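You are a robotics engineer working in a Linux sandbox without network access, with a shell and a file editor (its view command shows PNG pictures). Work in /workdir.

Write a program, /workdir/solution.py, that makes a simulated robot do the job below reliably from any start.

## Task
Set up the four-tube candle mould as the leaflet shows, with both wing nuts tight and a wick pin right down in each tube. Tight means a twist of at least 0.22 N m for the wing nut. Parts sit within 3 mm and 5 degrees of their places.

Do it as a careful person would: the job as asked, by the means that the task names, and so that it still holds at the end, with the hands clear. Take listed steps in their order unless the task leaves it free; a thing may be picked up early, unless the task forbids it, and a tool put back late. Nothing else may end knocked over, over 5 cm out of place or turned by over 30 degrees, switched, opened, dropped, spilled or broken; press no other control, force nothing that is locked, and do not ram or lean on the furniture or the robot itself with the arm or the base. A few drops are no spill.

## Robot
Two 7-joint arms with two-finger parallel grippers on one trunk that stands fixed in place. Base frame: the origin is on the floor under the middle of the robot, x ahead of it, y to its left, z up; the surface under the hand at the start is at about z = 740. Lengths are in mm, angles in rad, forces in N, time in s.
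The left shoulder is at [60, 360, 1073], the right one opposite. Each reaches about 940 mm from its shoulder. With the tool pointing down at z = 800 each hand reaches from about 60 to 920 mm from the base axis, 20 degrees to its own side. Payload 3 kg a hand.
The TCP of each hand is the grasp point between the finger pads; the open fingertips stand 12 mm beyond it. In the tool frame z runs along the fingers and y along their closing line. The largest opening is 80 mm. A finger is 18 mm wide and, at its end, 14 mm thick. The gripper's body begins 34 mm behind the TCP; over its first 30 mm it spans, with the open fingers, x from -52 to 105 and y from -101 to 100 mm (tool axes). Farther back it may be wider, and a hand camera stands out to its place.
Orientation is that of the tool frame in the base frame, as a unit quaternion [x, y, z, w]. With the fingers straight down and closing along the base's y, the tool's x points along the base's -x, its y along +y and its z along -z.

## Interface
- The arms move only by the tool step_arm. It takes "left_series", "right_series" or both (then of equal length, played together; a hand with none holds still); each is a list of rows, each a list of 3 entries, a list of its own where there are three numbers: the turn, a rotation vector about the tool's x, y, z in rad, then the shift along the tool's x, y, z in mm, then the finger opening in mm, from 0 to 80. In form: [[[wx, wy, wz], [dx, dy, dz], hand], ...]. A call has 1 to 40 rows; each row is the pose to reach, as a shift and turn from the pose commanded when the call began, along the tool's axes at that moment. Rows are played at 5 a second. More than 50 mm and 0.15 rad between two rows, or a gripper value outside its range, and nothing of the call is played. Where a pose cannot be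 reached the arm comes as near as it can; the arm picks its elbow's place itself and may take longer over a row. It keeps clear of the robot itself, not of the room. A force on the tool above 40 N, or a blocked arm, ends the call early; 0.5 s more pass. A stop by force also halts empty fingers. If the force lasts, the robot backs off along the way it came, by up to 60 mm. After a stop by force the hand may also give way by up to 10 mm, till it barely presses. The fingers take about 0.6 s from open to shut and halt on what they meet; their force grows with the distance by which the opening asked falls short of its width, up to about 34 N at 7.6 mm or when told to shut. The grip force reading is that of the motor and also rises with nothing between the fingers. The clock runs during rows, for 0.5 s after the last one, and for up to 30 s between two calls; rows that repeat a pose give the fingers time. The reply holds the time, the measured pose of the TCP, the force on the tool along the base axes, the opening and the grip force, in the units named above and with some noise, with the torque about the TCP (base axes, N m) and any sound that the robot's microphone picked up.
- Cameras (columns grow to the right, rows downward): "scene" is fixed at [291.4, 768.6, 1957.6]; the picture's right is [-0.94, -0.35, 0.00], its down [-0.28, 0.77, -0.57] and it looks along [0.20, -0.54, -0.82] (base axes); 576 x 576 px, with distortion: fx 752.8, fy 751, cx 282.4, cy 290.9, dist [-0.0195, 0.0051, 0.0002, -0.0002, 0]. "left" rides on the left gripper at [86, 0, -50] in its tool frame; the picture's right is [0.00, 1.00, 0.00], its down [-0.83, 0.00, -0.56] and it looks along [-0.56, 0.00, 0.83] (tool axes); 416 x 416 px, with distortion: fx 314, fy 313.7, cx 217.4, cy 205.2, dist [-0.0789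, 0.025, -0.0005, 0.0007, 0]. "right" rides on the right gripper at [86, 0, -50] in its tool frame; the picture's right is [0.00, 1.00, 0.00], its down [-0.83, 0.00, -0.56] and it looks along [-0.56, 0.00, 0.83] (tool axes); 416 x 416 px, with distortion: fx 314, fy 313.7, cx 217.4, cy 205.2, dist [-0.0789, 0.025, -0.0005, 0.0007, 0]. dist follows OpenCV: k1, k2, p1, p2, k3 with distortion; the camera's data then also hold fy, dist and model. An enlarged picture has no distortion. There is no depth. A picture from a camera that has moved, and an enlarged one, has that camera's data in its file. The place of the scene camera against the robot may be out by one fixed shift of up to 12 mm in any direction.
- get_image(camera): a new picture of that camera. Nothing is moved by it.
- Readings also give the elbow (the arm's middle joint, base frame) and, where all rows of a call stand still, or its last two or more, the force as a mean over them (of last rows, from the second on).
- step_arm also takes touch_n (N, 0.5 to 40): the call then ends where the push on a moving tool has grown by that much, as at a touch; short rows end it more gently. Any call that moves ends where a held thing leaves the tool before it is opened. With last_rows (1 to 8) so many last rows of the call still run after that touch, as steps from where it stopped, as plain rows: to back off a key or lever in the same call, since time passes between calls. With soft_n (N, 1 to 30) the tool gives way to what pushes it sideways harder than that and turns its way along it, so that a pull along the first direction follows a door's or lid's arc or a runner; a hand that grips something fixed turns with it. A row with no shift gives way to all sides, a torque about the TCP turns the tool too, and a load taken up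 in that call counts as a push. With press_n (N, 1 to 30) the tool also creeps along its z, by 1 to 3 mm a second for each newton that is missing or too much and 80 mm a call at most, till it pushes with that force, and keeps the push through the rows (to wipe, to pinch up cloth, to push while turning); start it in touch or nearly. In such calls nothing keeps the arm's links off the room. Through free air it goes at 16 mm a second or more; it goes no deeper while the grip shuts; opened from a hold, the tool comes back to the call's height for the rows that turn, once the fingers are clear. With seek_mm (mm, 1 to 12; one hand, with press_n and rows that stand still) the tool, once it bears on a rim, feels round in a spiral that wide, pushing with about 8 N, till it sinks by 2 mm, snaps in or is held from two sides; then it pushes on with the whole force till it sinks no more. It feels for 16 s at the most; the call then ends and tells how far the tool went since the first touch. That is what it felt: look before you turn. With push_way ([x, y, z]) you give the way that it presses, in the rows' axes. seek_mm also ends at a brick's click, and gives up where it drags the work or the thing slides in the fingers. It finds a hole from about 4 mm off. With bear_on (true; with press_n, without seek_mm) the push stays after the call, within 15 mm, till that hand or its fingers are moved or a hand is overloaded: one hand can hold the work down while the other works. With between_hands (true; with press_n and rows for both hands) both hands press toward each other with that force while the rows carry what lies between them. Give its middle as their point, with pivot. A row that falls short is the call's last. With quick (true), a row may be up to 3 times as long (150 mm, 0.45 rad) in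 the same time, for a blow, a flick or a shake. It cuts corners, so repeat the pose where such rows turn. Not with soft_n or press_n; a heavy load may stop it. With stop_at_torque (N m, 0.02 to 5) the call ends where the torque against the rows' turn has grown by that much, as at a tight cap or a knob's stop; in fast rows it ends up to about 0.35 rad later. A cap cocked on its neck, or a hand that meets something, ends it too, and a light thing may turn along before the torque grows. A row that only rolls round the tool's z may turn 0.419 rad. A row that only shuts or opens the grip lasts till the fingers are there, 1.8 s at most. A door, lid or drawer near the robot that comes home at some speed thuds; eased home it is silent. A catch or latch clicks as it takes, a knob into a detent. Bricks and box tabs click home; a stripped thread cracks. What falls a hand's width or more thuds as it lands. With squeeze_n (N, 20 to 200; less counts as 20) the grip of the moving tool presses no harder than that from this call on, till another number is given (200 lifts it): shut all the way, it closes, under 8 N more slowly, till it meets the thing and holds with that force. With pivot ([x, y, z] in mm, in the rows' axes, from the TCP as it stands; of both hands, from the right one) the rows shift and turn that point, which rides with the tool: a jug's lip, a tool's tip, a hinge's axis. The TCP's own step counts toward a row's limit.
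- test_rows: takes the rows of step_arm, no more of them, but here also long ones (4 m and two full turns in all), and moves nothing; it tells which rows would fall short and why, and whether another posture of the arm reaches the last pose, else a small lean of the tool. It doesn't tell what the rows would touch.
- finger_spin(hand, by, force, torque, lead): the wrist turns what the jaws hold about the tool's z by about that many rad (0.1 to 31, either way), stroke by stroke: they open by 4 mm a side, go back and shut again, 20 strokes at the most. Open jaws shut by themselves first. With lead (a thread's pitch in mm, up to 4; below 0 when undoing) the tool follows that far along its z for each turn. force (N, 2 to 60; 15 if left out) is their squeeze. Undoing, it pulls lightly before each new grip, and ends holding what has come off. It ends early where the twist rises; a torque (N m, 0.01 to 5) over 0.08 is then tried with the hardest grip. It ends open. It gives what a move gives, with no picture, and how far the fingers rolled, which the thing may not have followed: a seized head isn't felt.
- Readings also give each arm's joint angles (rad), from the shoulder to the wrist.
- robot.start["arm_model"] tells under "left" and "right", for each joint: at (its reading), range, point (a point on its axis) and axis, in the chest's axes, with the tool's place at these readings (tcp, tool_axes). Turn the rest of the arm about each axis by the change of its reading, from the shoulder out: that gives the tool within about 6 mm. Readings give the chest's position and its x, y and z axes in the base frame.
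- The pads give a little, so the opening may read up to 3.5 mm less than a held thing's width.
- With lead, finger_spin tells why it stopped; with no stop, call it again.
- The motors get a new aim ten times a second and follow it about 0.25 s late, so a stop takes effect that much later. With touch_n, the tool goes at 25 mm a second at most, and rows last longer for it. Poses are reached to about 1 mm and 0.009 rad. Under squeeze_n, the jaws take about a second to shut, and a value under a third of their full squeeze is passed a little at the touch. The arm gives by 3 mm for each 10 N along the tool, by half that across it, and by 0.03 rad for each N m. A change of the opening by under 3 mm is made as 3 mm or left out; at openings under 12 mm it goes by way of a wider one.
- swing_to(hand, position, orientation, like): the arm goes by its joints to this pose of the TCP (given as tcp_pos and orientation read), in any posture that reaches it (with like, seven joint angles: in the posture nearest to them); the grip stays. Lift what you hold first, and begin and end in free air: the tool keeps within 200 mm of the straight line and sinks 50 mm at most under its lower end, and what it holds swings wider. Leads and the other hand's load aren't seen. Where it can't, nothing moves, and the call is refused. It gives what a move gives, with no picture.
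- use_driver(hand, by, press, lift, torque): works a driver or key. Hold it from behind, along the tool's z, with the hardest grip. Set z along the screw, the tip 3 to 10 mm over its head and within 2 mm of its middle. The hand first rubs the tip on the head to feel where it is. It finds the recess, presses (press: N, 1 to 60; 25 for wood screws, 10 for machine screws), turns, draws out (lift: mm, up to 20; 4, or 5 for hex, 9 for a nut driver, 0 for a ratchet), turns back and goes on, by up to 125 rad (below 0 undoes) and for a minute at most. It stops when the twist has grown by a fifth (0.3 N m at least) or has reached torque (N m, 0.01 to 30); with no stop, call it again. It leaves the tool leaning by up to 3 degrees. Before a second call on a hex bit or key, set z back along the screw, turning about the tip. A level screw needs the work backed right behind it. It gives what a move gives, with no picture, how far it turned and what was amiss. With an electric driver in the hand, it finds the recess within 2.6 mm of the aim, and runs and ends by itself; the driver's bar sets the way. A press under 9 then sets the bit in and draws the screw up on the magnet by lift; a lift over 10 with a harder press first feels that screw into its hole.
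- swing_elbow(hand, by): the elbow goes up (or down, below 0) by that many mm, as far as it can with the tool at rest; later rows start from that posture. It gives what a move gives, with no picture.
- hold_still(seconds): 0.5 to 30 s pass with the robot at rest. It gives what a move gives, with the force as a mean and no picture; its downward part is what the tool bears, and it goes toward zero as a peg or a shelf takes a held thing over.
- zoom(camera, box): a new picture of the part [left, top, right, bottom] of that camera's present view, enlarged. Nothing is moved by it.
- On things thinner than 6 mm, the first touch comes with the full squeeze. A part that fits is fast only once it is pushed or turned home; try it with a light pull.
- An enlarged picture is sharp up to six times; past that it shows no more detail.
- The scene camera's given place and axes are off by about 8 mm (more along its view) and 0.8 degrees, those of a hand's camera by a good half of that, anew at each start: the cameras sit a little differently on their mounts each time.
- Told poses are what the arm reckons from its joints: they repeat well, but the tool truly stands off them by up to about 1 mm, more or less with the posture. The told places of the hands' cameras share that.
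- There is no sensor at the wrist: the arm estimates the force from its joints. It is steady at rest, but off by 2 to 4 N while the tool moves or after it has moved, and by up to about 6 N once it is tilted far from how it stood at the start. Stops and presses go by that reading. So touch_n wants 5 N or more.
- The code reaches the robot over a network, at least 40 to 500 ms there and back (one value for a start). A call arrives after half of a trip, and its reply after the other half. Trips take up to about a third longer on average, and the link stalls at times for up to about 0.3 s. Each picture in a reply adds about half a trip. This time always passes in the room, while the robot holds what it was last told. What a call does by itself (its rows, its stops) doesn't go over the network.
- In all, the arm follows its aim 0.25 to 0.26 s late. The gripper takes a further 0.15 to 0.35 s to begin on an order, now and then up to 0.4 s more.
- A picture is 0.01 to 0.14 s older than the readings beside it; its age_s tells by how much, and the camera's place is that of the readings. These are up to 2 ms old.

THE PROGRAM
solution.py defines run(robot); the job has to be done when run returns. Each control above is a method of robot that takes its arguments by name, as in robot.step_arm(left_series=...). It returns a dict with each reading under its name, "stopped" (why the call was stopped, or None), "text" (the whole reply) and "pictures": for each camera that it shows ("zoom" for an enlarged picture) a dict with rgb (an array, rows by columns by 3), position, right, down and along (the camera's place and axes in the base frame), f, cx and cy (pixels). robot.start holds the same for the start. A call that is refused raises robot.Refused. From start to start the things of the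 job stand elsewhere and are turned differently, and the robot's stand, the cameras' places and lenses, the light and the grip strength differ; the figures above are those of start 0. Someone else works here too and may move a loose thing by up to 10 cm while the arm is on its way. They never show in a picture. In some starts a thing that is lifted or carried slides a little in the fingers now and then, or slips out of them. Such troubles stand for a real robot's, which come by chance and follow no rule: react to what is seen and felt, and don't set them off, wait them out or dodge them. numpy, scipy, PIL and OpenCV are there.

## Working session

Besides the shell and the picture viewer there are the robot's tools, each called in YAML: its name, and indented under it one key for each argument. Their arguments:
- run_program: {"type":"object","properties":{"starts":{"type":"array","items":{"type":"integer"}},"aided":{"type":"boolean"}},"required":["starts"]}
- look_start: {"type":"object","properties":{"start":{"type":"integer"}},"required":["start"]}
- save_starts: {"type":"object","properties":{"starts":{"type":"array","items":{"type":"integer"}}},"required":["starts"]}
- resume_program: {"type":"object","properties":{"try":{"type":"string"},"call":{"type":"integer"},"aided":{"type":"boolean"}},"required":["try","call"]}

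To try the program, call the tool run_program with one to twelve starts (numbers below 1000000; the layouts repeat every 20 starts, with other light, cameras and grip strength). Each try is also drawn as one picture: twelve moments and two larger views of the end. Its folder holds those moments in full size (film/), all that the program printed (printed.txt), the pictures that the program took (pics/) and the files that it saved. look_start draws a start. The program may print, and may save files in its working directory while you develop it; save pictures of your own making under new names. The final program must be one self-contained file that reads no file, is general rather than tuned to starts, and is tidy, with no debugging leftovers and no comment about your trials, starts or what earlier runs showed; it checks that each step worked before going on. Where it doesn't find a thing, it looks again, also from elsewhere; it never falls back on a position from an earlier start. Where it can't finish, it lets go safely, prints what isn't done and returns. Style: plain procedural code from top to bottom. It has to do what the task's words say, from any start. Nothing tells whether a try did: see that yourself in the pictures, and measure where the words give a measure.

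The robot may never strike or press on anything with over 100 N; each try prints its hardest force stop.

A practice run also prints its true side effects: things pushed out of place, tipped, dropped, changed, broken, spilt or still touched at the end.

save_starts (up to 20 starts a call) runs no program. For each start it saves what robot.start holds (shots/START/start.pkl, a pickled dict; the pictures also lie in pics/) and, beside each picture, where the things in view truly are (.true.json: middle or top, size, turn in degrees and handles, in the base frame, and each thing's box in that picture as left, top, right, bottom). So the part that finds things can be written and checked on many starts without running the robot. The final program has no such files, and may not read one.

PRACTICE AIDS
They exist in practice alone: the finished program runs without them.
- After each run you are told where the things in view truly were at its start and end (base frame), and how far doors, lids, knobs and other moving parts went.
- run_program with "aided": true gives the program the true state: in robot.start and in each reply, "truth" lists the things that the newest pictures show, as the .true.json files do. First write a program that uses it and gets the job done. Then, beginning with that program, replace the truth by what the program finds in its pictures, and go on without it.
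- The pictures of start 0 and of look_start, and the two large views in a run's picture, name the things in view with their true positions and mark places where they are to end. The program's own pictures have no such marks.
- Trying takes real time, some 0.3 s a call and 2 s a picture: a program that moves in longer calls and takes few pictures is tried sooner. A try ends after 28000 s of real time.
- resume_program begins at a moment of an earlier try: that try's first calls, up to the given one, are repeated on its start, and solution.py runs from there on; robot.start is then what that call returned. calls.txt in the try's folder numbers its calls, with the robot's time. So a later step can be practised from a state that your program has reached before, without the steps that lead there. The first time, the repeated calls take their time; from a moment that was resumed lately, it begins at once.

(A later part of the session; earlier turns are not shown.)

View /workdir/tmp/a.png

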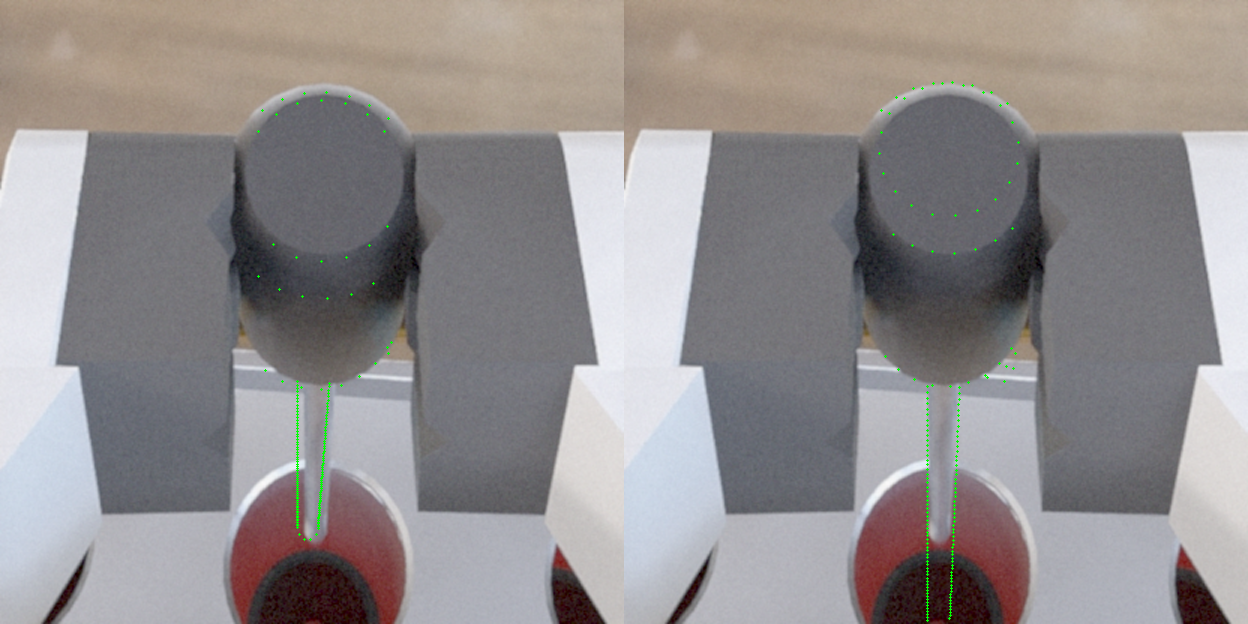

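```bash
cd /workdir; wc -l src/*.py; cat src/70_handle.py
```

```text
   281 src/10_core.py
    76 src/20_calibrate.py
   146 src/30_parts.py
   187 src/40_sight.py
   175 src/45_search.py
   391 src/50_plan.py
   167 src/60_look.py
   243 src/70_handle.py
   121 src/75_nuts.py
    88 src/80_steps.py
    68 src/85_push.py
   106 src/90_run.py
  2049 total


# ---------------------------------------------------------------- taking and putting

# For each part: the height of its seat in the frame, how far above that it enters, and round which height and how
# widely the mould's edges are looked at to aim it.
SEATS = {"former": (6.0, 8.0, 14, 48), "tube": (24.0, 12.0, 28, 32), "trough": (128.0, 35.0, 134, 170),
         "spacer": (137.2, 25.6, 156, 14), "nut": (154.2, 8.6, 158, 14), "pin": (137.2, 122.0, 137, 40)}
# How far a held thing may have slid along and swung round the tool's axes, the likeliest first.
HELD_SLACKS = ((1.5, 0.4, 1.5, 0.7, 2.5, 0.7), (2, 0.4, 9, 0.7, 2.5, 0.7), (5, 0.4, 6, 1, 10, 1), (6, 1, 6, 5, 18, 6))


def mould():
    return things("frame")[0]["place"]


def has_slipped(hand):
    return bool(ARM[hand]["held"]) and ARM[hand]["opening"] < max(ARM[hand]["width"] - 6, 0.4 * ARM[hand]["width"])


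def check_hold(hand):
    if has_slipped(hand):
        raise Trouble("the %s slipped out of the fingers" % ARM[hand]["held"]["kind"])


def creep(robot, hand, *targets, stride=2.0, touch=7.0):
    """Go on slowly, as far as the last pose or till something is touched."""
    move(robot, hand, *targets, stride=stride, touch_n=touch)
    check_hold(hand)


def press(robot, hand, poses, force, **options):
    """Go through tool poses while pushing straight down."""
    play(robot, {hand: poses}, press_n=force, push_way=(-ARM[hand]["pose"][2, :3]).tolist(), **options)
    check_hold(hand)


def tips_height(tool):
    return apply(tool, [[-9, 0, 12], [9, 0, 12]])[:, 2].min()


def rise_over(thing, tool, way):
    """How far the tool has to draw back for its fingertips to be level with a thing's top."""
    return (skin_of(thing)[:, 2].max() - tips_height(tool)) / way[2]


def take(robot, plan):
    """Come over a thing, see exactly where it is, grip it and lift it."""
    hand, thing, target = plan["hand"], plan["thing"], plan["tool"]
    kind, way = thing["kind"], way_out(target, plan["slanted"])
    rise = rise_over(thing, target, way)
    back = max(RUN_IN * plan["slanted"], rise + 20)
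    travel(robot, hand, shifted(target, back * way), plan["opening"])
    if plan["slanted"]:
        go(robot, hand, shifted(target, (rise + 20) * way), stride=15.0)
    before, views = thing["place"], [close_up(robot, hand, skin_of(thing))]
    fit(thing, views, np.array(thing["slack"]) * [1, 1, 0.25, 1, 1, 1])
    if kind == "pin" and upright(thing):
        fit_spin(thing, views, 90)
    seen = thing["place"] @ np.linalg.inv(before) @ target
    target = pose(seen[:3, 3], rot_z(heading(seen[:3, 1]) - heading(target[:3, 1])) @ target[:3, :3])
    target[2, 3] = max(target[2, 3] - 0.7, plan["tool"][2, 3])
    there, moved = support(thing, views) > 0.5, not alike(target, plan["tool"], 2, 10)
    if not there or moved and gap_cost(target, plan["slanted"], plan["opening"], surroundings(thing)) > 9:
        go(robot, hand, shifted(plan["tool"], back * way), stride=15.0)
        if not there:
            forget(thing)
        raise Trouble("the %s is no longer where it was seen" % kind)
    creep(robot, hand, shifted(target, (rise + 4) * way), target, stride=4.0, touch=8.0)
    if is_at(hand, target, 3):
        if tips_height(target) < floor_at(target[:3, 3]) + 2 and not upright(thing):
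            creep(robot, hand, shifted(target, -4 * UP), stride=1.0, touch=6.0)
            target = ARM[hand]["pose"]
        fingers(robot, hand, 0)
    if not max(plan["width"] - 4.5, 0.6) < ARM[hand]["opening"] < plan["width"] + 2.5:
        fingers(robot, hand, plan["opening"])
        go(robot, hand, shifted(ARM[hand]["pose"], back * way), stride=15.0)
        forget(thing)
        raise Trouble("the fingers did not get hold of the %s" % kind)
    plan["origin"], thing["moves"] = thing["place"], thing.get("moves", 0) + 1
    ARM[hand].update(held=thing, hold=np.linalg.inv(target) @ thing["place"], width=ARM[hand]["opening"])
    lift = 70 if kind == "pin" and upright(thing) else back - 15
    go(robot, hand, shifted(target, 4 * UP), shifted(target, 4 * UP + lift * way), stride=10.0)


def sight_held(hand, view):
    """Correct where the held thing sits in the fingers, where it may have slid or swung, and tell whether it shows."""
    thing, tool = ARM[hand]["held"], ARM[hand]["pose"]
    check_hold(hand)
    is_pin, guess = thing["kind"] == "pin", thing["place"]
    views = [dict(view, focus=tool[:3, 3], reach=65) if is_pin else view]
    best, place = support(thing, views), guess
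    for rank, slack in enumerate(HELD_SLACKS):
        if rank == 0 or best < (0.55 if is_pin else 0.68):
            thing["place"] = guess
            fit(thing, views, slack, tool)
            if is_pin:
                fit_spin(thing, views, 30)
                fit(thing, views, HELD_SLACKS[0], tool)
            worth = support(thing, views) - 0.03 * rank
            best, place = (worth, thing["place"]) if worth > best else (best, place)
    known = best > (0.44 if is_pin else 0.52)
    thing["place"] = place if known else guess
    ARM[hand]["hold"] = np.linalg.inv(tool) @ thing["place"]
    return known


def sight_mould(view, focus, reach, doubt):
    """Correct the mould's place by its edges round a point, and tell whether they are there."""
    frame, views = things("frame")[0], [dict(view, focus=focus, reach=reach)]
    before = frame["place"]
    while len(outline_in(views[0], frame)[0]) < 28 and views[0]["reach"] < 100:
        views[0]["reach"] += 12
    frame["place"] = shifted(before, (TABLE - before[2, 3]) * UP)
    fit(frame, views, doubt * np.array([1, 1, 0.4, 0, 0, 0.33 if reach > 100 else 0.07]), pose(focus))
    there = support(frame, views) > 0.4
    frame["place"] = frame["place"] if there else before
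    carry_parts(frame)
    return there


def over(hand, place, height):
    """The tool pose that brings the held thing so high over a place."""
    return shifted(place @ np.linalg.inv(ARM[hand]["hold"]), height * UP)


def height_over(thing, seat):
    return thing["place"][2, 3] - (mould() @ seat)[2, 3]


def line_up(robot, hand, seat):
    """Bring the held part just over the height at which it enters its seat, by looking at both."""
    part = ARM[hand]["held"]
    _, entry, mouth, reach = SEATS[part["kind"]]
    inward = np.sign(mould()[:2, 1] @ (SHOULDER[hand] - mould()[:2, 3]))
    beside = pose([0, 50 * inward * (part["kind"] == "trough"), 0])
    travel(robot, hand, over(hand, mould() @ beside @ seat, entry + 32))
    for first in (True, False):
        focus = apply(mould(), [seat[0, 3], 0, mouth])
        view = close_up(robot, hand, np.concatenate([skin_of(part), focus + ring(min(reach, 80), 0, 5)[0]]))
        if not sight_held(hand, view):
            raise Trouble("the %s does not sit in the fingers as it should" % part["kind"])
        if (first or part["kind"] != "trough") and not sight_mould(view, focus, reach, 1.5 if first else 0.5):
            find_frame(robot)
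            raise Trouble("the mould was not where it had been seen")
        if first:
            go(robot, hand, over(hand, mould() @ seat, entry + 18), over(hand, mould() @ seat, entry + 12), stride=10.0)


def let_go(robot, hand):
    """Open the fingers and draw them up from the thing."""
    thing = ARM[hand]["held"]
    ARM[hand]["held"] = None
    fingers(robot, hand, int(ARM[hand]["width"]) + 10)
    go(robot, hand, shifted(ARM[hand]["pose"], (rise_over(thing, ARM[hand]["pose"], UP) + 25) * UP), stride=10.0)


def spun_like(goal, thing):
    """A place turned about its own axis as a thing is, which may have rolled in the fingers."""
    return goal @ pose([0, 0, 0], rot_z(heading(thing["place"][:3, 0] @ goal[:3, :3])))


def set_down(robot, hand, goal, tool):
    """Put the held part down on the table for the time being, with the tool in about the given pose."""
    part = ARM[hand]["held"]
    travel(robot, hand, shifted(tool, 35 * UP))
    known = sight_held(hand, close_up(robot, hand, skin_of(part)))
    goal = spun_like(goal, part) if goal[2, 2] > 0.8 else shifted(part["place"], (goal - part["place"])[:3, 3])
    creep(robot, hand, over(hand, goal, 10), over(hand, goal, -3))
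    if known and skin_of(part)[:, 2].min() > floor_at(goal[:3, 3]) + 12:
        go(robot, hand, over(hand, goal, 32), stride=15.0)
        raise Trouble("something is in the way of the %s" % part["kind"])
    let_go(robot, hand)
    part.update(place=goal, slack=(4, 4, 4, 8, 8, 8), studied=False)
    if goal[2, 2] > 0.8:
        count_as_standing(part)
    if not known:
        forget(part)
        raise Trouble("the %s was put down unseen" % part["kind"])


def feed_pin(robot, hand, goal):
    """Lower the held pin to a place in a tube; if its tip lands beside the former's funnel, try to either side."""
    pin, seat = ARM[hand]["held"], seat_of("pin", 0)
    level = shifted(goal, (mould() @ seat - goal)[2, 3] * UP)
    across = unit(np.cross(ARM[hand]["pose"][:3, 1], UP))
    for offset in (0, 7, -7, 12, -12):
        aside, height = shifted(level, offset * across), height_over(pin, seat)
        creep(robot, hand, over(hand, aside, height), over(hand, aside, 14), over(hand, goal, 0), stride=4.0)
        if height_over(pin, seat) < 16.5:
            return
        go(robot, hand, shifted(ARM[hand]["pose"], 10 * UP), stride=5.0)
    go(robot, hand, over(hand, level, height_over(pin, seat)), over(hand, level, SEATS["pin"][1] + 32), stride=10.0)
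    raise Trouble("the pin did not find its way into the former")


def stand_in_tube(robot, hand, goal, tool):
    """Stand a pin that is held from the side in a tube, from where it can be taken from above."""
    pin = ARM[hand]["held"]
    travel(robot, hand, shifted(tool, (SEATS["pin"][1] + 30) * UP))
    if not sight_held(hand, close_up(robot, hand, skin_of(pin))):
        raise Trouble("the pin does not sit in the fingers as it should")
    goal = spun_like(goal, pin)
    feed_pin(robot, hand, goal)
    let_go(robot, hand)
    pin["place"] = pose([goal[0, 3], goal[1, 3], mould()[2, 3] + SEATS["pin"][0]], rot_z(heading(goal[:3, 0])))
    pin["slack"] = (4, 4, 4, 1, 1, 22)


def sits_right(robot, hand, part, seat):
    """Whether a picture shows a part in its seat; if so it counts as a part of the mould from now on."""
    views, spin = [close_up(robot, hand, skin_of(part))], 0 if part["kind"] in TURNED else 3
    for guess in (mould() @ seat, part["place"]):
        part["place"], part["slack"] = guess, (1.5, 1.5, 2, 3, 3, spin)
        fit(part, views, part["slack"])
        if part["kind"] == "pin":
            fit_spin(part, views, 90)
        if support(part, views) > 0.5:
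            if alike(part["place"], mould() @ seat, 2.6, 3.5):
                part["seat"] = seat
                carry_parts(things("frame")[0])
            break
    return "seat" in part


def put_in(robot, hand, seat):
    """Lower the held part into its seat, feeling for the way in if it catches, and let go."""
    part = ARM[hand]["held"]
    kind, entry = part["kind"], SEATS[part["kind"]][1]
    line_up(robot, hand, seat)
    if kind == "pin":
        feed_pin(robot, hand, shifted(mould() @ seat, -5 * UP))
    else:
        creep(robot, hand, over(hand, mould() @ seat, entry + 3), over(hand, mould() @ seat, -5))
    for _ in range(2):
        if height_over(part, seat) > 2:
            press(robot, hand, [ARM[hand]["pose"]] * 3, 10, seek_mm=2.5)
    if height_over(part, seat) > (6 if kind == "pin" else entry - 4):
        go(robot, hand, shifted(ARM[hand]["pose"], (entry + 25 - height_over(part, seat)) * UP), stride=10.0)
        raise Trouble("the %s did not go in" % kind)
    let_go(robot, hand)
    if not sits_right(robot, hand, part, seat):
        raise Trouble("the %s does not sit right" % kind)
```

```bash
cd /workdir; cat src/40_sight.py src/45_search.py
```

```text
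# ---------------------------------------------------------------- seeing things

# Each colour's span of log(red / green), of log(blue / green) and of log(brightness / the picture's usual one).
COLOURS = {"red": ((0.45, 9), (-0.25, 9), (-9, 9)), "green": ((-0.36, -0.03), (-0.13, 0.11), (-9, 0.4)),
           "brass": ((0.0, 0.5), (-9, -0.36), (-9, 9)), "wood": ((0.04, 0.3), (-0.42, -0.12), (0.2, 9)),
           "dark": ((-0.2, 0.14), (0.0, 0.28), (-9, 0.0)), "white": ((-0.16, 0.12), (-0.1, 0.17), (0.3, 9)),
           "grey": ((-0.17, 0.11), (-0.05, 0.22), (-0.3, 9)), "teal": ((-9, -0.38), (-0.1, 9), (-9, 9)),
           "steel": ((-0.6, 0.2), (-0.08, 0.3), (-9, 9))}


def things(*kinds):
    return [thing for thing in THINGS if thing["kind"] in kinds]


def middle_of(thing):
    return apply(thing["place"], SHAPES[thing["kind"]]["box"].mean(0))


def skin_of(thing):
    return apply(thing["place"], SHAPES[thing["kind"]]["skin"])


def carry_parts(thing):
    """The parts that sit in a thing, if it is the frame, moved along to where that is."""
    parts = [part for part in THINGS if "seat" in part and thing["kind"] == "frame"]
    for part in parts:
        part["place"] = thing["place"] @ part["seat"]
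    return parts


def unhidden(points, eye, screens):
    """Which points an eye sees past the given things."""
    steps = np.r_[0.7:30:1.0, 30:220:2.5]
    ways, seen = unit(eye - points), np.ones(len(points), bool)
    for screen in screens:
        low, high = SHAPES[screen["kind"]]["box"]
        near = np.linalg.norm(np.cross(middle_of(screen) - points, ways), axis=1) < np.linalg.norm(high - low) / 2
        samples = apply(np.linalg.inv(screen["place"]), points[near, None] + ways[near, None] * steps[:, None])
        solid = ((samples > low) & (samples < high)).all(-1)
        solid[solid] = solid_at(SHAPES[screen["kind"]]["pieces"], samples[solid])
        seen[near] &= ~solid.any(1)
    return seen


def edges_of(thing, eye):
    """Points on a thing's edges and outline as an eye would have them, and the directions there."""
    form, place = SHAPES[thing["kind"]], thing["place"]
    curves = [piece_edges(piece, form["spacing"], apply(np.linalg.inv(place), eye)) for piece in form["pieces"]]
    points, ways = (np.concatenate(column) for column in zip(*curves))
    return apply(place, points), ways @ place[:3, :3].T


def shown(view, thing, points):
    """Which of a thing's points a view shows; a view with a focus shows only what is near that."""
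    seen = in_sight(view, project(view, points))
    if "focus" in view:
        seen &= np.linalg.norm(points - view["focus"], axis=1) < view["reach"]
    screens = [thing] + [other for other in THINGS if other is not thing]
    seen[seen] = unhidden(points[seen], view["camera"][:3, 3], screens)
    return seen


def edge_map(image, blur, power):
    """Edge strength at each pixel as a vector at twice the gradient's angle; power 1 levels all strong edges."""
    smooth = cv2.GaussianBlur(image.astype(np.float32), (0, 0), blur)
    gx, gy = cv2.Scharr(smooth, cv2.CV_32F, 1, 0), cv2.Scharr(smooth, cv2.CV_32F, 0, 1)
    xx, yy, xy = (gx * gx).sum(-1), (gy * gy).sum(-1), (gx * gy).sum(-1)
    grain = 4 * np.percentile(np.append((xx + yy)[xx + yy > 0], np.float32(1)), 35)
    return np.stack([xx - yy, 2 * xy], -1) / grain / ((xx + yy) / grain + 1)[..., None] ** power


def edge_codes(ways):
    """What edge_map gives on an edge that runs along each of these flat directions."""
    x, y = np.moveaxis(unit(ways), -1, 0)
    return np.stack([y * y - x * x, -2 * x * y], -1)


def colour_map(view, colour):
    """How surely each pixel has a colour, from 0 to 1."""
    red, green, blue = np.moveaxis(np.log(cv2.GaussianBlur(view["rgb"].astype(np.float32), (0, 0), 0.7) + 4), -1, 0)
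    light = np.logaddexp(np.logaddexp(red, green), blue)
    sureness = np.ones_like(red)
    for value, (low, high), soft in zip((red - green, blue - green, light - np.median(light)), COLOURS[colour],
                                        (0.06, 0.06, 0.2)):
        sureness *= np.clip(np.minimum(value - low, high - value) / soft + 0.5, 0, 1)
    return sureness


def look_up(image, pixels):
    """An image's values at rows of pixels."""
    return cv2.remap(image, pixels.astype(np.float32), None, cv2.INTER_LINEAR)


def outline_in(view, thing):
    """The points on a thing's edges that a view shows, with their pixels and edge codes."""
    curves = [edges_of(part, view["camera"][:3, 3]) for part in [thing] + carry_parts(thing)]
    points, ways = (np.concatenate(column) for column in zip(*curves))
    seen = shown(view, thing, points)
    pixels = project(view, points[seen])
    return points[seen], pixels, edge_codes(project(view, points[seen] + 0.1 * ways[seen]) - pixels)


def nudge(step, pivot):
    """The motion by a shift in mm and a turn in degrees, both given in the frame of the pivot."""
    return pivot @ pose(step[:3], turn(step[3:], 1.0)) @ np.linalg.inv(pivot)


def fit(thing, views, slack, pivot=None):
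    """Move a thing's place a little, till its edges lie on those in the pictures.

    slack is how far it is likely to be off along and round the pivot's axes, by default level ones at its middle.
    """
    random = np.random.default_rng(0)
    pivot = pose(skin_of(thing).mean(0)) if pivot is None else pivot
    slack, start = np.array(slack, float), thing["place"]
    mean = np.zeros(6)
    for share, runs in ((1.0, 2), (0.45, 3), (0.08, 1)):
        base, terms = mean, []
        for view in views:
            points, pixels, codes = outline_in(view, thing)
            if len(points) > 8:
                slopes = np.stack([project(view, apply(nudge(0.1 * step, pivot), points)) - pixels
                                   for step in np.eye(6)]) / 0.1
                reach = share * np.sqrt(((slack[:, None, None] * slopes) ** 2).sum(0).mean())
                kept = slice(None, None, len(points) * len(views) // 1200 + 1)
                terms.append((edge_map(view["rgb"], np.clip(reach / 5, 0.9, 3.5), 0.85), pixels[kept], codes[kept],
                              slopes[:, kept]))
        if not terms:
            return

        def merit(trials):
            total = sum(np.einsum("tpc,pc->t", look_up(edges, pixels + np.tensordot(trials - base, slopes, 1)), codes)
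                        for edges, pixels, codes, slopes in terms)
            return np.log(np.maximum(total, 1e-3)) - 0.004 * ((trials / (slack + 1e-9)) ** 2).sum(1)

        ends = [base]
        for _ in range(runs):
            mean, spread = base, np.diag(share * slack)
            for _ in range(7):
                trials = mean + random.normal(size=(250, 6)) @ spread
                best = trials[np.argsort(-merit(trials))[:20]]
                spread = np.linalg.qr((best - 0.5 * best[0] - 0.5 * best.mean(0)) / np.sqrt(20), mode="r")
                mean = 0.5 * best[0] + 0.5 * best.mean(0)
            ends.append(mean)
        mean = ends[np.argmax(merit(np.array(ends)))]
        thing["place"] = nudge(mean, pivot) @ start


def matches(thing, views, blur):
    """How well the pictures bear out each visible point on a thing's edges, from -1 to 1."""
    values = [np.zeros(5)]
    for view in views:
        _, pixels, codes = outline_in(view, thing)
        if len(pixels):
            values.append((look_up(edge_map(view["rgb"], blur, 1.0), pixels[None])[0] * codes).sum(-1))
    return np.concatenate(values)


def support(thing, views):
    """How well the pictures bear out a thing where it is thought to be, from 0 to 1."""
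    return matches(thing, views, 0.9).mean()


def fit_spin(pin, views, span):
    """Turn a pin about its own axis, by up to a span of degrees, till its crossbar is where the pictures have it."""
    guess, merits = pin["place"], {}
    for angle in range(-span, span + 1, 3):
        pin["place"] = guess @ pose([0, 0, 0], rot_z(angle))
        merits[angle] = (matches(pin, views, 1.5) - 0.4).sum() - 0.05 * abs(angle)
    pin["place"] = guess @ pose([0, 0, 0], rot_z(max(merits, key=merits.get)))
    fit(pin, views, (0.5, 0.5, 0.5, 0.3, 0.3, 2), pin["place"])


def colour_share(thing, views):
    """How much of a thing's visible surface has its colour in the pictures."""
    colours, shares = SHAPES[thing["kind"]]["colours"], []
    for colour in set(colours) - {"any"}:
        skin = skin_of(thing)[colours == colour]
        skin, values = skin[::len(skin) // 200 + 1], [np.zeros(1)]
        for view in views:
            pixels = project(view, skin[shown(view, thing, skin)])
            if len(pixels):
                values.append(look_up(colour_map(view, colour), pixels[None])[0])
        shares.append(np.concatenate(values).mean())
    return np.mean(shares)


# ---------------------------------------------------------------- finding things

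def rest(height, tip, yaws, slack, cue=(-999, 999)):
    """One way to lie on the table: the origin's height, the turn about x, the yaws to try, how far such a guess
    may be off, and between which of its own heights the thing is best told."""
    return {"place": pose([0, 0, height], turn([1, 0, 0], tip)), "yaws": yaws, "slack": slack, "cue": cue}


# These may also come to rest aslant, caught by a tray's rim.
SMALL = ("former", "spacer", "nut")
FLOOR = (TABLE + TRAY) / 2
ROUND, HALF, FULL = [0], range(0, 180, 3), range(0, 360, 15)
RESTS = {
    "frame": [rest(TABLE, 0, HALF, (2, 2, 0.5, 0, 0, 2), (0, 15))],
    "leaflet": [rest(TABLE, 0, range(-30, 31, 2), (3, 6, 0.5, 0, 0, 1.5), (0, 22))],
    "left tray": [rest(TABLE, 0, HALF, (2, 2, 0.3, 0, 0, 2))],
    "right tray": [rest(TABLE, 0, HALF, (2, 2, 0.3, 0, 0, 2))],
    "block": [rest(TRAY, 0, HALF, (2, 2, 1, 0, 0, 2))],
    "trough": [rest(FLOOR, 0, HALF, (2, 2, 2, 0, 0, 2)), rest(FLOOR + 8, 0, HALF, (3, 3, 5, 9, 9, 2)),
               rest(FLOOR + 28, 90, range(0, 360, 3), (3, 3, 3, 3, 3, 2))],
    "former": [rest(FLOOR, 0, ROUND, (2, 2, 2, 0, 0, 0)), rest(FLOOR + 20, 90, FULL, (2, 2, 2, 0, 0, 8)),
               rest(FLOOR + 26.4, 121, FULL, (2, 2, 2, 3, 3, 8)), rest(FLOOR + 30, 180, ROUND, (2, 2, 2, 0, 0, 0))],
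    "tube": [rest(FLOOR, 0, ROUND, (2, 2, 2, 0, 0, 0)), rest(FLOOR + 17, 90, HALF, (3, 3, 2, 2, 2, 3))],
    "spacer": [rest(FLOOR, 0, ROUND, (2, 2, 2, 0, 0, 0)), rest(FLOOR + 9, 90, range(0, 180, 20), (2, 2, 2, 0, 0, 10))],
    "nut": [rest(FLOOR, 0, range(0, 180, 15), (2, 2, 2, 0, 0, 8)), rest(FLOOR + 8, 90, FULL, (2, 2, 2, 6, 6, 8))],
    "pin": [rest(TRAY + 129, 0, range(0, 180, 15), (2, 2, 3, 1.5, 1.5, 8), (-5, 99)),
            rest(TABLE + 9, 90, range(0, 360, 10), (2, 2, 3, 7, 7, 5), (-50, 99)),
            rest(TABLE + 17, 90, range(0, 360, 10), (2, 2, 3, 7, 7, 5), (-50, 99)),
            rest(TABLE + 154, 0, range(0, 180, 15), (2, 2, 4, 4, 4, 8), (-5, 99))],
}


def under_leaflet(points):
    for leaflet in things("leaflet"):
        x, y, _ = np.moveaxis(apply(np.linalg.inv(leaflet["place"]), points), -1, 0)
        return (x > -5) & (np.abs(y) < 205)
    return np.zeros(points.shape[:-1], bool)


def table_map(views, middle, half):
    """A chart of a part of the table, whose layers are made from the views as they are needed."""
    xs, ys = (centre + np.arange(-reach, reach + 1.0, 2.0) for centre, reach in zip(middle, half))
    hidden = under_leaflet(np.stack(np.broadcast_arrays(xs, ys[:, None], 0), -1))
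    return {"views": views, "xs": xs, "ys": ys, "open": ~hidden, "layers": {}}


def layer(chart, height, colour):
    """What the views agree on at one height: a colour's sureness, or for None the edges."""
    if (height, colour) not in chart["layers"]:
        total, count = 0.0, 1.0
        for view in chart["views"]:
            image = colour_map(view, colour) if colour else view["rgb"]
            flat, seen = flattened(view, cv2.GaussianBlur(image, (0, 0), 0.5), chart["xs"], chart["ys"], height)
            if seen.any():
                seen = cv2.erode(seen.astype(np.float32), np.ones((3, 3)))[..., None]
                total = total + seen * (flat[..., None] if colour else edge_map(flat, 0.6, 1.0))
                count = count + seen
        blank = np.zeros((len(chart["ys"]), len(chart["xs"]), 1 if colour else 2), np.float32)
        chart["layers"][height, colour] = blank + total / count
    return chart["layers"][height, colour]


def cues(kind, resting):
    """Marks by which a resting thing is told from above: colour, points, their weight and, on edges, directions."""
    thing, (low, high) = {"kind": kind, "place": resting["place"]}, resting["cue"]
    eyes = [middle_of(thing) + 600 * UP + 120 * rot_z(yaw)[0] for yaw in (45, 135, 225, 315)]

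    def plain(points_by_eye):
        heights = apply(np.linalg.inv(thing["place"]), points_by_eye[0])[:, 2]
        sights = sum(unhidden(points, eye, [thing]) for points, eye in zip(points_by_eye, eyes))
        return (sights >= 3) & (heights >= low) & (heights <= high)

    points, ways = edges_of(thing, np.mean(eyes, 0))
    kept = plain([edges_of(thing, eye)[0] for eye in eyes]) & (np.abs(ways[:, 2]) < 0.7)
    marks = [(None, points[kept], 1 / kept.sum(), ways[kept])]
    colours = set(SHAPES[kind]["colours"]) - {"any"}
    for colour in sorted(colours):
        points = skin_of(thing)[SHAPES[kind]["colours"] == colour]
        points = points[plain([points] * len(eyes))]
        marks.append((colour, points, 1 / len(colours) / len(points), None))
    return marks


def hints(chart, kind, resting):
    """The things resting in this way that the chart looks most like, each with a measure of that likeness."""
    marks = cues(kind, resting)
    best = np.full((len(chart["ys"]), len(chart["xs"])), -9.0)
    best_yaw = np.zeros(best.shape)
    for yaw in resting["yaws"]:
        edges, colours = np.zeros((2,) + best.shape, np.float32)
        for colour, points, weight, ways in marks:
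            cells = np.rint(points @ rot_z(yaw).T / [2, 2, 8 if colour else 4]).astype(int)
            values = np.ones((len(points), 1)) if colour else edge_codes((ways @ rot_z(yaw).T)[:, :2])
            half = np.abs(cells[:, :2]).max()
            for level in np.unique(cells[:, 2]):
                here = cells[:, 2] == level
                field = layer(chart, level * (8 if colour else 4), colour)
                for channel in range(values.shape[1]):
                    kernel = np.zeros((2 * half + 1, 2 * half + 1), np.float32)
                    np.add.at(kernel, (cells[here, 1] + half, cells[here, 0] + half), weight * values[here, channel])
                    total = colours if colour else edges
                    total += cv2.filter2D(field[..., channel], -1, kernel, borderType=cv2.BORDER_CONSTANT)
        score = edges * colours * chart["open"]
        best_yaw[score > best] = yaw
        best = np.maximum(best, score)
    rows, columns = np.nonzero(best == cv2.dilate(best, np.ones((11, 11))))
    order = np.argsort(-best[rows, columns])[:25]
    for row, column in zip(rows[order], columns[order]):
        place = pose([chart["xs"][column], chart["ys"][row], 0], rot_z(best_yaw[row, column])) @ resting["place"]
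        yield best[row, column], {"kind": kind, "place": place, "slack": resting["slack"]}


def best_views(views, thing, count):
    """Those views that show most of a thing, and from nearest."""
    points = skin_of(thing)[::20]
    worth = [in_sight(view, project(view, points)).mean() / np.linalg.norm(view["camera"][:3, 3] - points.mean(0))
             for view in views]
    return [views[k] for k in np.argsort(worth)[::-1][:count] if worth[k] > 0]


def overlap(thing, other):
    """Whether two things would take up the same room."""
    points = apply(np.linalg.inv(other["place"]), skin_of(thing)[::3])
    low, high = SHAPES[other["kind"]]["box"]
    if thing["kind"] == other["kind"]:
        return np.linalg.norm(skin_of(thing).mean(0) - skin_of(other).mean(0)) < 0.8 * (high - low).min() + 6
    points = points[((points > low) & (points < high)).all(1)]
    sunk = solid_at(SHAPES[other["kind"]]["pieces"], points + 2.5 * UP)
    return sunk.sum() > 0.02 * len(SHAPES[thing["kind"]]["skin"])


def depth_of(thing):
    """How far a thing, leaving aside a pin's thin rod, would reach into the table or tray under it."""
    points = skin_of(thing)[SHAPES[thing["kind"]]["colours"] != "any"]
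    return floor_at(points.mean(0)) - points[:, 2].min()


def possible(thing):
    """Whether there is room for a thing at the place where it seems to be."""
    if thing["kind"] not in HOLDS:
        return True
    others = [other for other in THINGS if other is not thing and (thing["kind"], other["kind"]) != ("pin", "block")]
    hidden = under_leaflet(skin_of(thing)).mean() > 0.4
    return depth_of(thing) < 5 and not hidden and not any(overlap(thing, other) for other in others)


def settle(thing):
    """Put a part that seems to be just over or in the floor right on it."""
    if thing["kind"] in HOLDS and abs(depth_of(thing)) < 4:
        thing["place"] = shifted(thing["place"], depth_of(thing) * UP)


def search(chart, kind, count):
    """Add up to so many things of a kind that the chart shows to the known ones, and return them."""
    likely, chosen = [], []
    for resting in RESTS[kind]:
        hinted = [each for k, each in enumerate(hints(chart, kind, resting)) if k <= count or possible(each[1])]
        for hint, thing in hinted[:count + 4]:
            views = best_views(chart["views"], thing, 5)
            fit(thing, views, resting["slack"])
            edges = support(thing, views)
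            settle(thing)
            least = 0.25 if kind in SMALL and hint > 0.08 else 0.4
            if possible(thing) and edges > least and colour_share(thing, views) > (0.24 if edges < 0.75 else 0.1):
                likely.append((hint * edges, edges, thing))
        chosen = []
        for _, edges, thing in sorted(likely, key=lambda entry: -entry[0]):
            if len(chosen) < count and not any(overlap(thing, other) for _, other in chosen):
                chosen.append((edges, thing))
        if len(chosen) == count and min(edges for edges, _ in chosen) > 0.53:
            break
    THINGS.extend(thing for _, thing in chosen)
    return [thing for _, thing in chosen]
```

```bash
cd /workdir; cat src/60_look.py src/90_run.py
```

```text
# ---------------------------------------------------------------- looking round

MIDDLES = {"left": (520, 340), "right": (520, -280)}
# What there is to find, how many, and on which hand's side it is sought first.
STOCK = {"leaflet": (1, None), "frame": (1, None), "left tray": (1, "left"), "right tray": (1, "right"),
         "tube": (4, "left"), "former": (4, "left"), "block": (1, "right"), "trough": (1, "right"),
         "pin": (4, "right"), "spacer": (2, "right"), "nut": (2, "right")}


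def lacking(kind):
    return STOCK[kind][0] - len(things(kind))


def forget(thing):
    WORLD["last seen"] = middle_of(thing)[:2]
    THINGS[:] = [other for other in THINGS if other is not thing]


def survey(robot):
    """Picture the table from several sides, learn how the cameras sit, and find the things."""
    views = {hand: [] for hand in HANDS}
    for hand in HANDS:
        go(robot, hand, pose([*MIDDLES[hand], 1060], tool_down(0)))
    for x, distance, yaw, pitch in ((520, 430, 0, 32), (720, 480, 0, 5), (520, 430, -90, 20), (540, 430, -170, 25),
                                    (520, 430, 60, 15)):
        targets = {hand: aim([x, MIDDLES[hand][1], TRAY], distance, yaw * SIDE[hand], pitch) for hand in HANDS}
        paths = {hand: path(hand, ARM[hand]["pose"], targets[hand]) for hand in HANDS}
        stopped = play(robot, {hand: poses + poses[-1:] * 2 for hand, poses in paths.items()})
        if stopped:
            raise Trouble("the hands were stopped while looking round (%s)" % stopped)
        for hand in HANDS:
            views[hand].append(picture(robot, hand))
    for hand in HANDS:
        go(robot, hand, aim([560, 40, TRAY], 470, -20 * SIDE[hand], 15))
        views[hand].append(picture(robot, hand))
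        go(robot, hand, PARK[hand])
        ARM[hand]["mount"] = calibrate(views[hand], MIDDLES[hand])
        views[hand] = [mounted(view, ARM[hand]["mount"]) for view in views[hand]]
    between = [views[hand][k] for hand in HANDS for k in (1, -1)]
    search(table_map(between, (760, 0), (150, 330)), "leaflet", 1)
    charts = {None: table_map(between, (560, 30), (200, 260)), "left": table_map(views["left"], (560, 330), (300, 240)),
              "right": table_map(views["right"], (600, -290), (340, 260))}
    for kind, (_, side) in STOCK.items():
        if lacking(kind):
            search(charts[side], kind, lacking(kind))


def stations(robot, point, distance, count):
    """Aim the nearer hand's camera at a point on the table from so many sides, giving the hand at each."""
    hand = "left" if point[1] > 0 else "right"
    for yaw, pitch in ((0, 28), (-70, 15), (-130, 24), (55, 15), (-20, 0), (20, 10), (-90, 30)):
        target = aim([point[0], point[1], TRAY], distance, yaw * SIDE[hand], pitch)
        if count and route(hand, target):
            travel(robot, hand, target, None if ARM[hand]["held"] else 80)
            count -= 1
            yield hand


def count_as_standing(part):
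    place = part["place"]
    part["place"] = pose([place[0, 3], place[1, 3], floor_at(place[:3, 3])], rot_z(heading(place[:3, 0])))
    part["slack"] = (4, 4, 0, 0, 0, 0 if part["kind"] in TURNED else 12)


def study(part, views):
    """Fit a part to close pictures; if it fits badly, try places near by and other ways in which it may rest."""
    first, best, small = part["place"], (-1, part["place"]), part["kind"] in SMALL
    others = [pose([0, 0, 0], rot_z(yaw)) @ resting["place"]
              for resting in RESTS[part["kind"]] for yaw in resting["yaws"][::2] if small]
    others = [shifted(place, (middle_of(part) - middle_of(dict(part, place=place))) * [1, 1, 0]) for place in others]
    others += [shifted(first, gap * rot_z(heading(first[:3, 2]))[:, 1]) for gap in (6, -6, 12, -12, 18, -18)]
    for guess in [first] + others:
        if best[0] < 0.75:
            part["place"] = guess
            if guess is not first:
                fit(part, views, (3, 3, 2, 0, 0, 14) if small else (2, 2, 1, 0, 0, 3))
            for slack in ((3, 3, 3, 5, 5, 12), (1, 1, 1, 2, 2, 5)):
                if support(part, views) > best[0] - 0.2:
                    fit(part, views, slack, part["place"])
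            best = max(best, (support(part, views) * possible(part), part["place"]), key=lambda entry: entry[0])
    part["place"] = best[1]
    return best[0]


def look_closely(robot, part):
    """See exactly how a part rests, from two sides. Tell whether it is there, and forget it if it is not."""
    views = [close_up(robot, hand, skin_of(part), 20) for hand in stations(robot, middle_of(part), 330, 2)]
    if views and study(part, views) < 0.5:
        forget(part)
        return False
    part.update(slack=(2, 2, 2, 1.5, 1.5, 2), studied=True)
    if part["place"][2, 2] > 0.998 and depth_of(part) > -4:
        count_as_standing(part)
    return True


def lies_loose(thing):
    held = any(ARM[hand]["held"] is thing for hand in HANDS)
    return not (held or "seat" in thing or thing["kind"] in ("frame", "leaflet"))


def has_gone(thing, views):
    """Whether pictures that take in a thing's place show that it is not there."""
    views = [view for view in views if in_sight(view, project(view, skin_of(thing))).mean() > 0.9]
    return sum(len(outline_in(view, thing)[0]) > 25 for view in views) > 1 and support(thing, views) < 0.25


def find_missing(robot):
    """Look for the things that are not known, first where one was last seen, then further and further from there."""
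    near = WORLD.get("last seen", np.array([560.0, 0.0]))
    spots = [np.array([x, y]) for x in (450, 700) for y in (-330, -90, 150, 390)]
    for spot in [near] + sorted(spots, key=lambda spot: np.linalg.norm(spot - near)):
        if any(lacking(kind) for kind in STOCK):
            chart = table_map([picture(robot, hand) for hand in stations(robot, spot, 420, 4)], spot, (230, 230))
            THINGS[:] = [thing for thing in THINGS if not (lies_loose(thing) and has_gone(thing, chart["views"]))]
            for kind in STOCK:
                for thing in search(chart, kind, lacking(kind)) if lacking(kind) and chart["views"] else []:
                    if kind in HOLDS and not (kind == "pin" and upright(thing)):
                        look_closely(robot, thing)


def point_frame(way):
    """Let the x axis of the frame, whose ends are alike, point along a way."""
    frame = things("frame")[0]
    if frame["place"][:2, 0] @ way < 0:
        frame["place"] = frame["place"] @ pose([0, 0, 0], rot_z(180))
    carry_parts(frame)


def find_frame(robot):
    """Find the frame anew after it has been moved."""
    old = things("frame")[0]
    forget(old)
    find_missing(robot)
    if lacking("frame"):
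        THINGS.append(old)
    point_frame(old["place"][:2, 0])


def check_tubes(robot):
    """Make sure that no tube has been knocked off its former, before the trough shuts them in."""
    frame = things("frame")[0]
    views = [picture(robot, hand) for hand in stations(robot, middle_of(frame), 420, 3)]
    fit(frame, views, (2, 2, 0.5, 0, 0, 1))
    if np.mean([support(former, views) for former in things("former")]) < 0.4:
        find_frame(robot)
        raise Trouble("the mould was not where it had been seen")
    gone = [tube for tube in things("tube") if has_gone(tube, views)]
    for tube in gone:
        forget(tube)
    if gone:
        find_missing(robot)
        raise Trouble("a tube is no longer in its seat")


def check_pins(robot):
    """Take any pin that has been turned or lifted by the work on its neighbours as not yet seated."""
    heads = np.concatenate([apply(pin["place"], ring(25, z, 10)[0]) for pin in things("pin") for z in (0, 32)])
    views = [close_up(robot, hand, heads) for hand in stations(robot, heads.mean(0), 420, 2)]
    for pin in things("pin") if views else []:
        fit(pin, views, (1.5, 1.5, 2, 0, 0, 0))
        fit_spin(pin, views, 90)
        if support(pin, views) < 0.3 or not alike(pin["place"], mould() @ pin["seat"], 5, 4.5):
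            print("Setback: a pin no longer sits right")
            del pin["seat"]


# ---------------------------------------------------------------- the job

STEPS = ([(kind, SLOTS[k]) for kind in ("former", "tube") for k in (0, 3, 1, 2)] + [("trough", 0.0)]
         + [(kind, x) for kind in ("spacer", "nut") for x in STUDS] + [("pin", x) for x in SLOTS])


def steps_left():
    return [(kind, x) for kind, x in STEPS if not any(kind != "nut" or part.get("tight") for part in seated(kind, x))]


def deliver(robot, plan):
    """Bring the held part where the plan wants it, or back where it was if that has failed three times."""
    hand, part = plan["hand"], plan["thing"]
    plan["tries"] = plan.get("tries", 0) + 1
    if plan["tries"] > 3 and (part["kind"] != "pin" or plan["origin"][2, 2] < 0.8):
        set_down(robot, hand, plan["origin"], plan["tool"])
    elif plan["seat"] is None and part["kind"] == "pin" and plan["goal"][2, 2] > 0.8:
        stand_in_tube(robot, hand, plan["goal"], plan["end"])
    elif plan["seat"] is None:
        set_down(robot, hand, plan["goal"], plan["end"])
    elif part["kind"] == "nut":
        start_nut(robot, hand, plan["seat"])
    else:
        put_in(robot, hand, plan["seat"])


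def recover(robot, plan):
    """Find out what a failed move has left behind, and look for whatever is lost."""
    note(robot.hold_still(seconds=1.5))
    if plan:
        FAILED_POSES.extend((plan["hand"], plan[end]) for end in ("tool", "end"))
    if plan and has_slipped(plan["hand"]):
        hand, part = plan["hand"], plan["thing"]
        let_go(robot, hand)
        close = plan["seat"] is not None and np.linalg.norm((part["place"] - mould() @ plan["seat"])[:2, 3]) < 15
        if not (close and sits_right(robot, hand, part, plan["seat"])):
            forget(part)
    find_missing(robot)


def fill_seat(robot, kind, x):
    """Do one step of the leaflet, in as many moves and tries as it takes, unless an earlier one has come undone."""
    plan, failed, patience = None, False, 20
    while patience > 0:
        try:
            if failed:
                recover(robot, plan)
            if not seated(kind, x):
                if not (plan and ARM[plan["hand"]]["held"]):
                    plan = None
                    if kind == "trough":
                        check_tubes(robot)
                    for part in things(kind):
                        if not (upright(part) or part.get("studied") or look_closely(robot, part)):
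                            raise Trouble("the %s is not where it was thought to lie" % kind)
                    plan = next_move(kind, x)
                    if not plan:
                        make_room(robot, kind)
                    take(robot, plan)
                deliver(robot, plan)
            if kind == "nut" and seated(kind, x):
                tighten(robot, seated(kind, x)[0])
            failed = False
        except (Trouble, robot.Refused) as trouble:
            print("Setback:", trouble)
            failed = True
        if steps_left()[:1] != [(kind, x)]:
            return
        patience -= 1 if plan else 5
    raise Trouble("too many setbacks with the %s" % kind)


def withdraw(robot, hand):
    """Lower anything still held till it rests, let go of it, and take the hand out of the way."""
    try:
        if ARM[hand]["held"]:
            drop = skin_of(ARM[hand]["held"])[:, 2].min() - TABLE
            move(robot, hand, shifted(ARM[hand]["pose"], -(drop + 3) * UP), stride=4.0, touch_n=6.0)
            let_go(robot, hand)
        park(robot, hand)
    except (Trouble, robot.Refused) as trouble:
        print("The %s hand stays where it is: %s" % (hand, trouble))


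def run(robot):
    wake(robot)
    try:
        survey(robot)
        find_missing(robot)
        if lacking("frame"):
            raise Trouble("the mould's frame was not found")
        # The far tubes get their pins first, so that a pin can change hands by way of a nearer tube.
        point_frame(SHOULDER["right"] - mould()[:2, 3])
        for _ in range(2 * len(STEPS)):
            if steps_left():
                fill_seat(robot, *steps_left()[0])
                if not steps_left():
                    check_pins(robot)
    except (Trouble, robot.Refused) as trouble:
        print("Stopped:", trouble)
    for hand in HANDS:
        withdraw(robot, hand)
    left = ["%s at %+.0f mm" % step for step in steps_left()]
    print("Not done: " + ", ".join(left) if left else "The mould is set up.")
```

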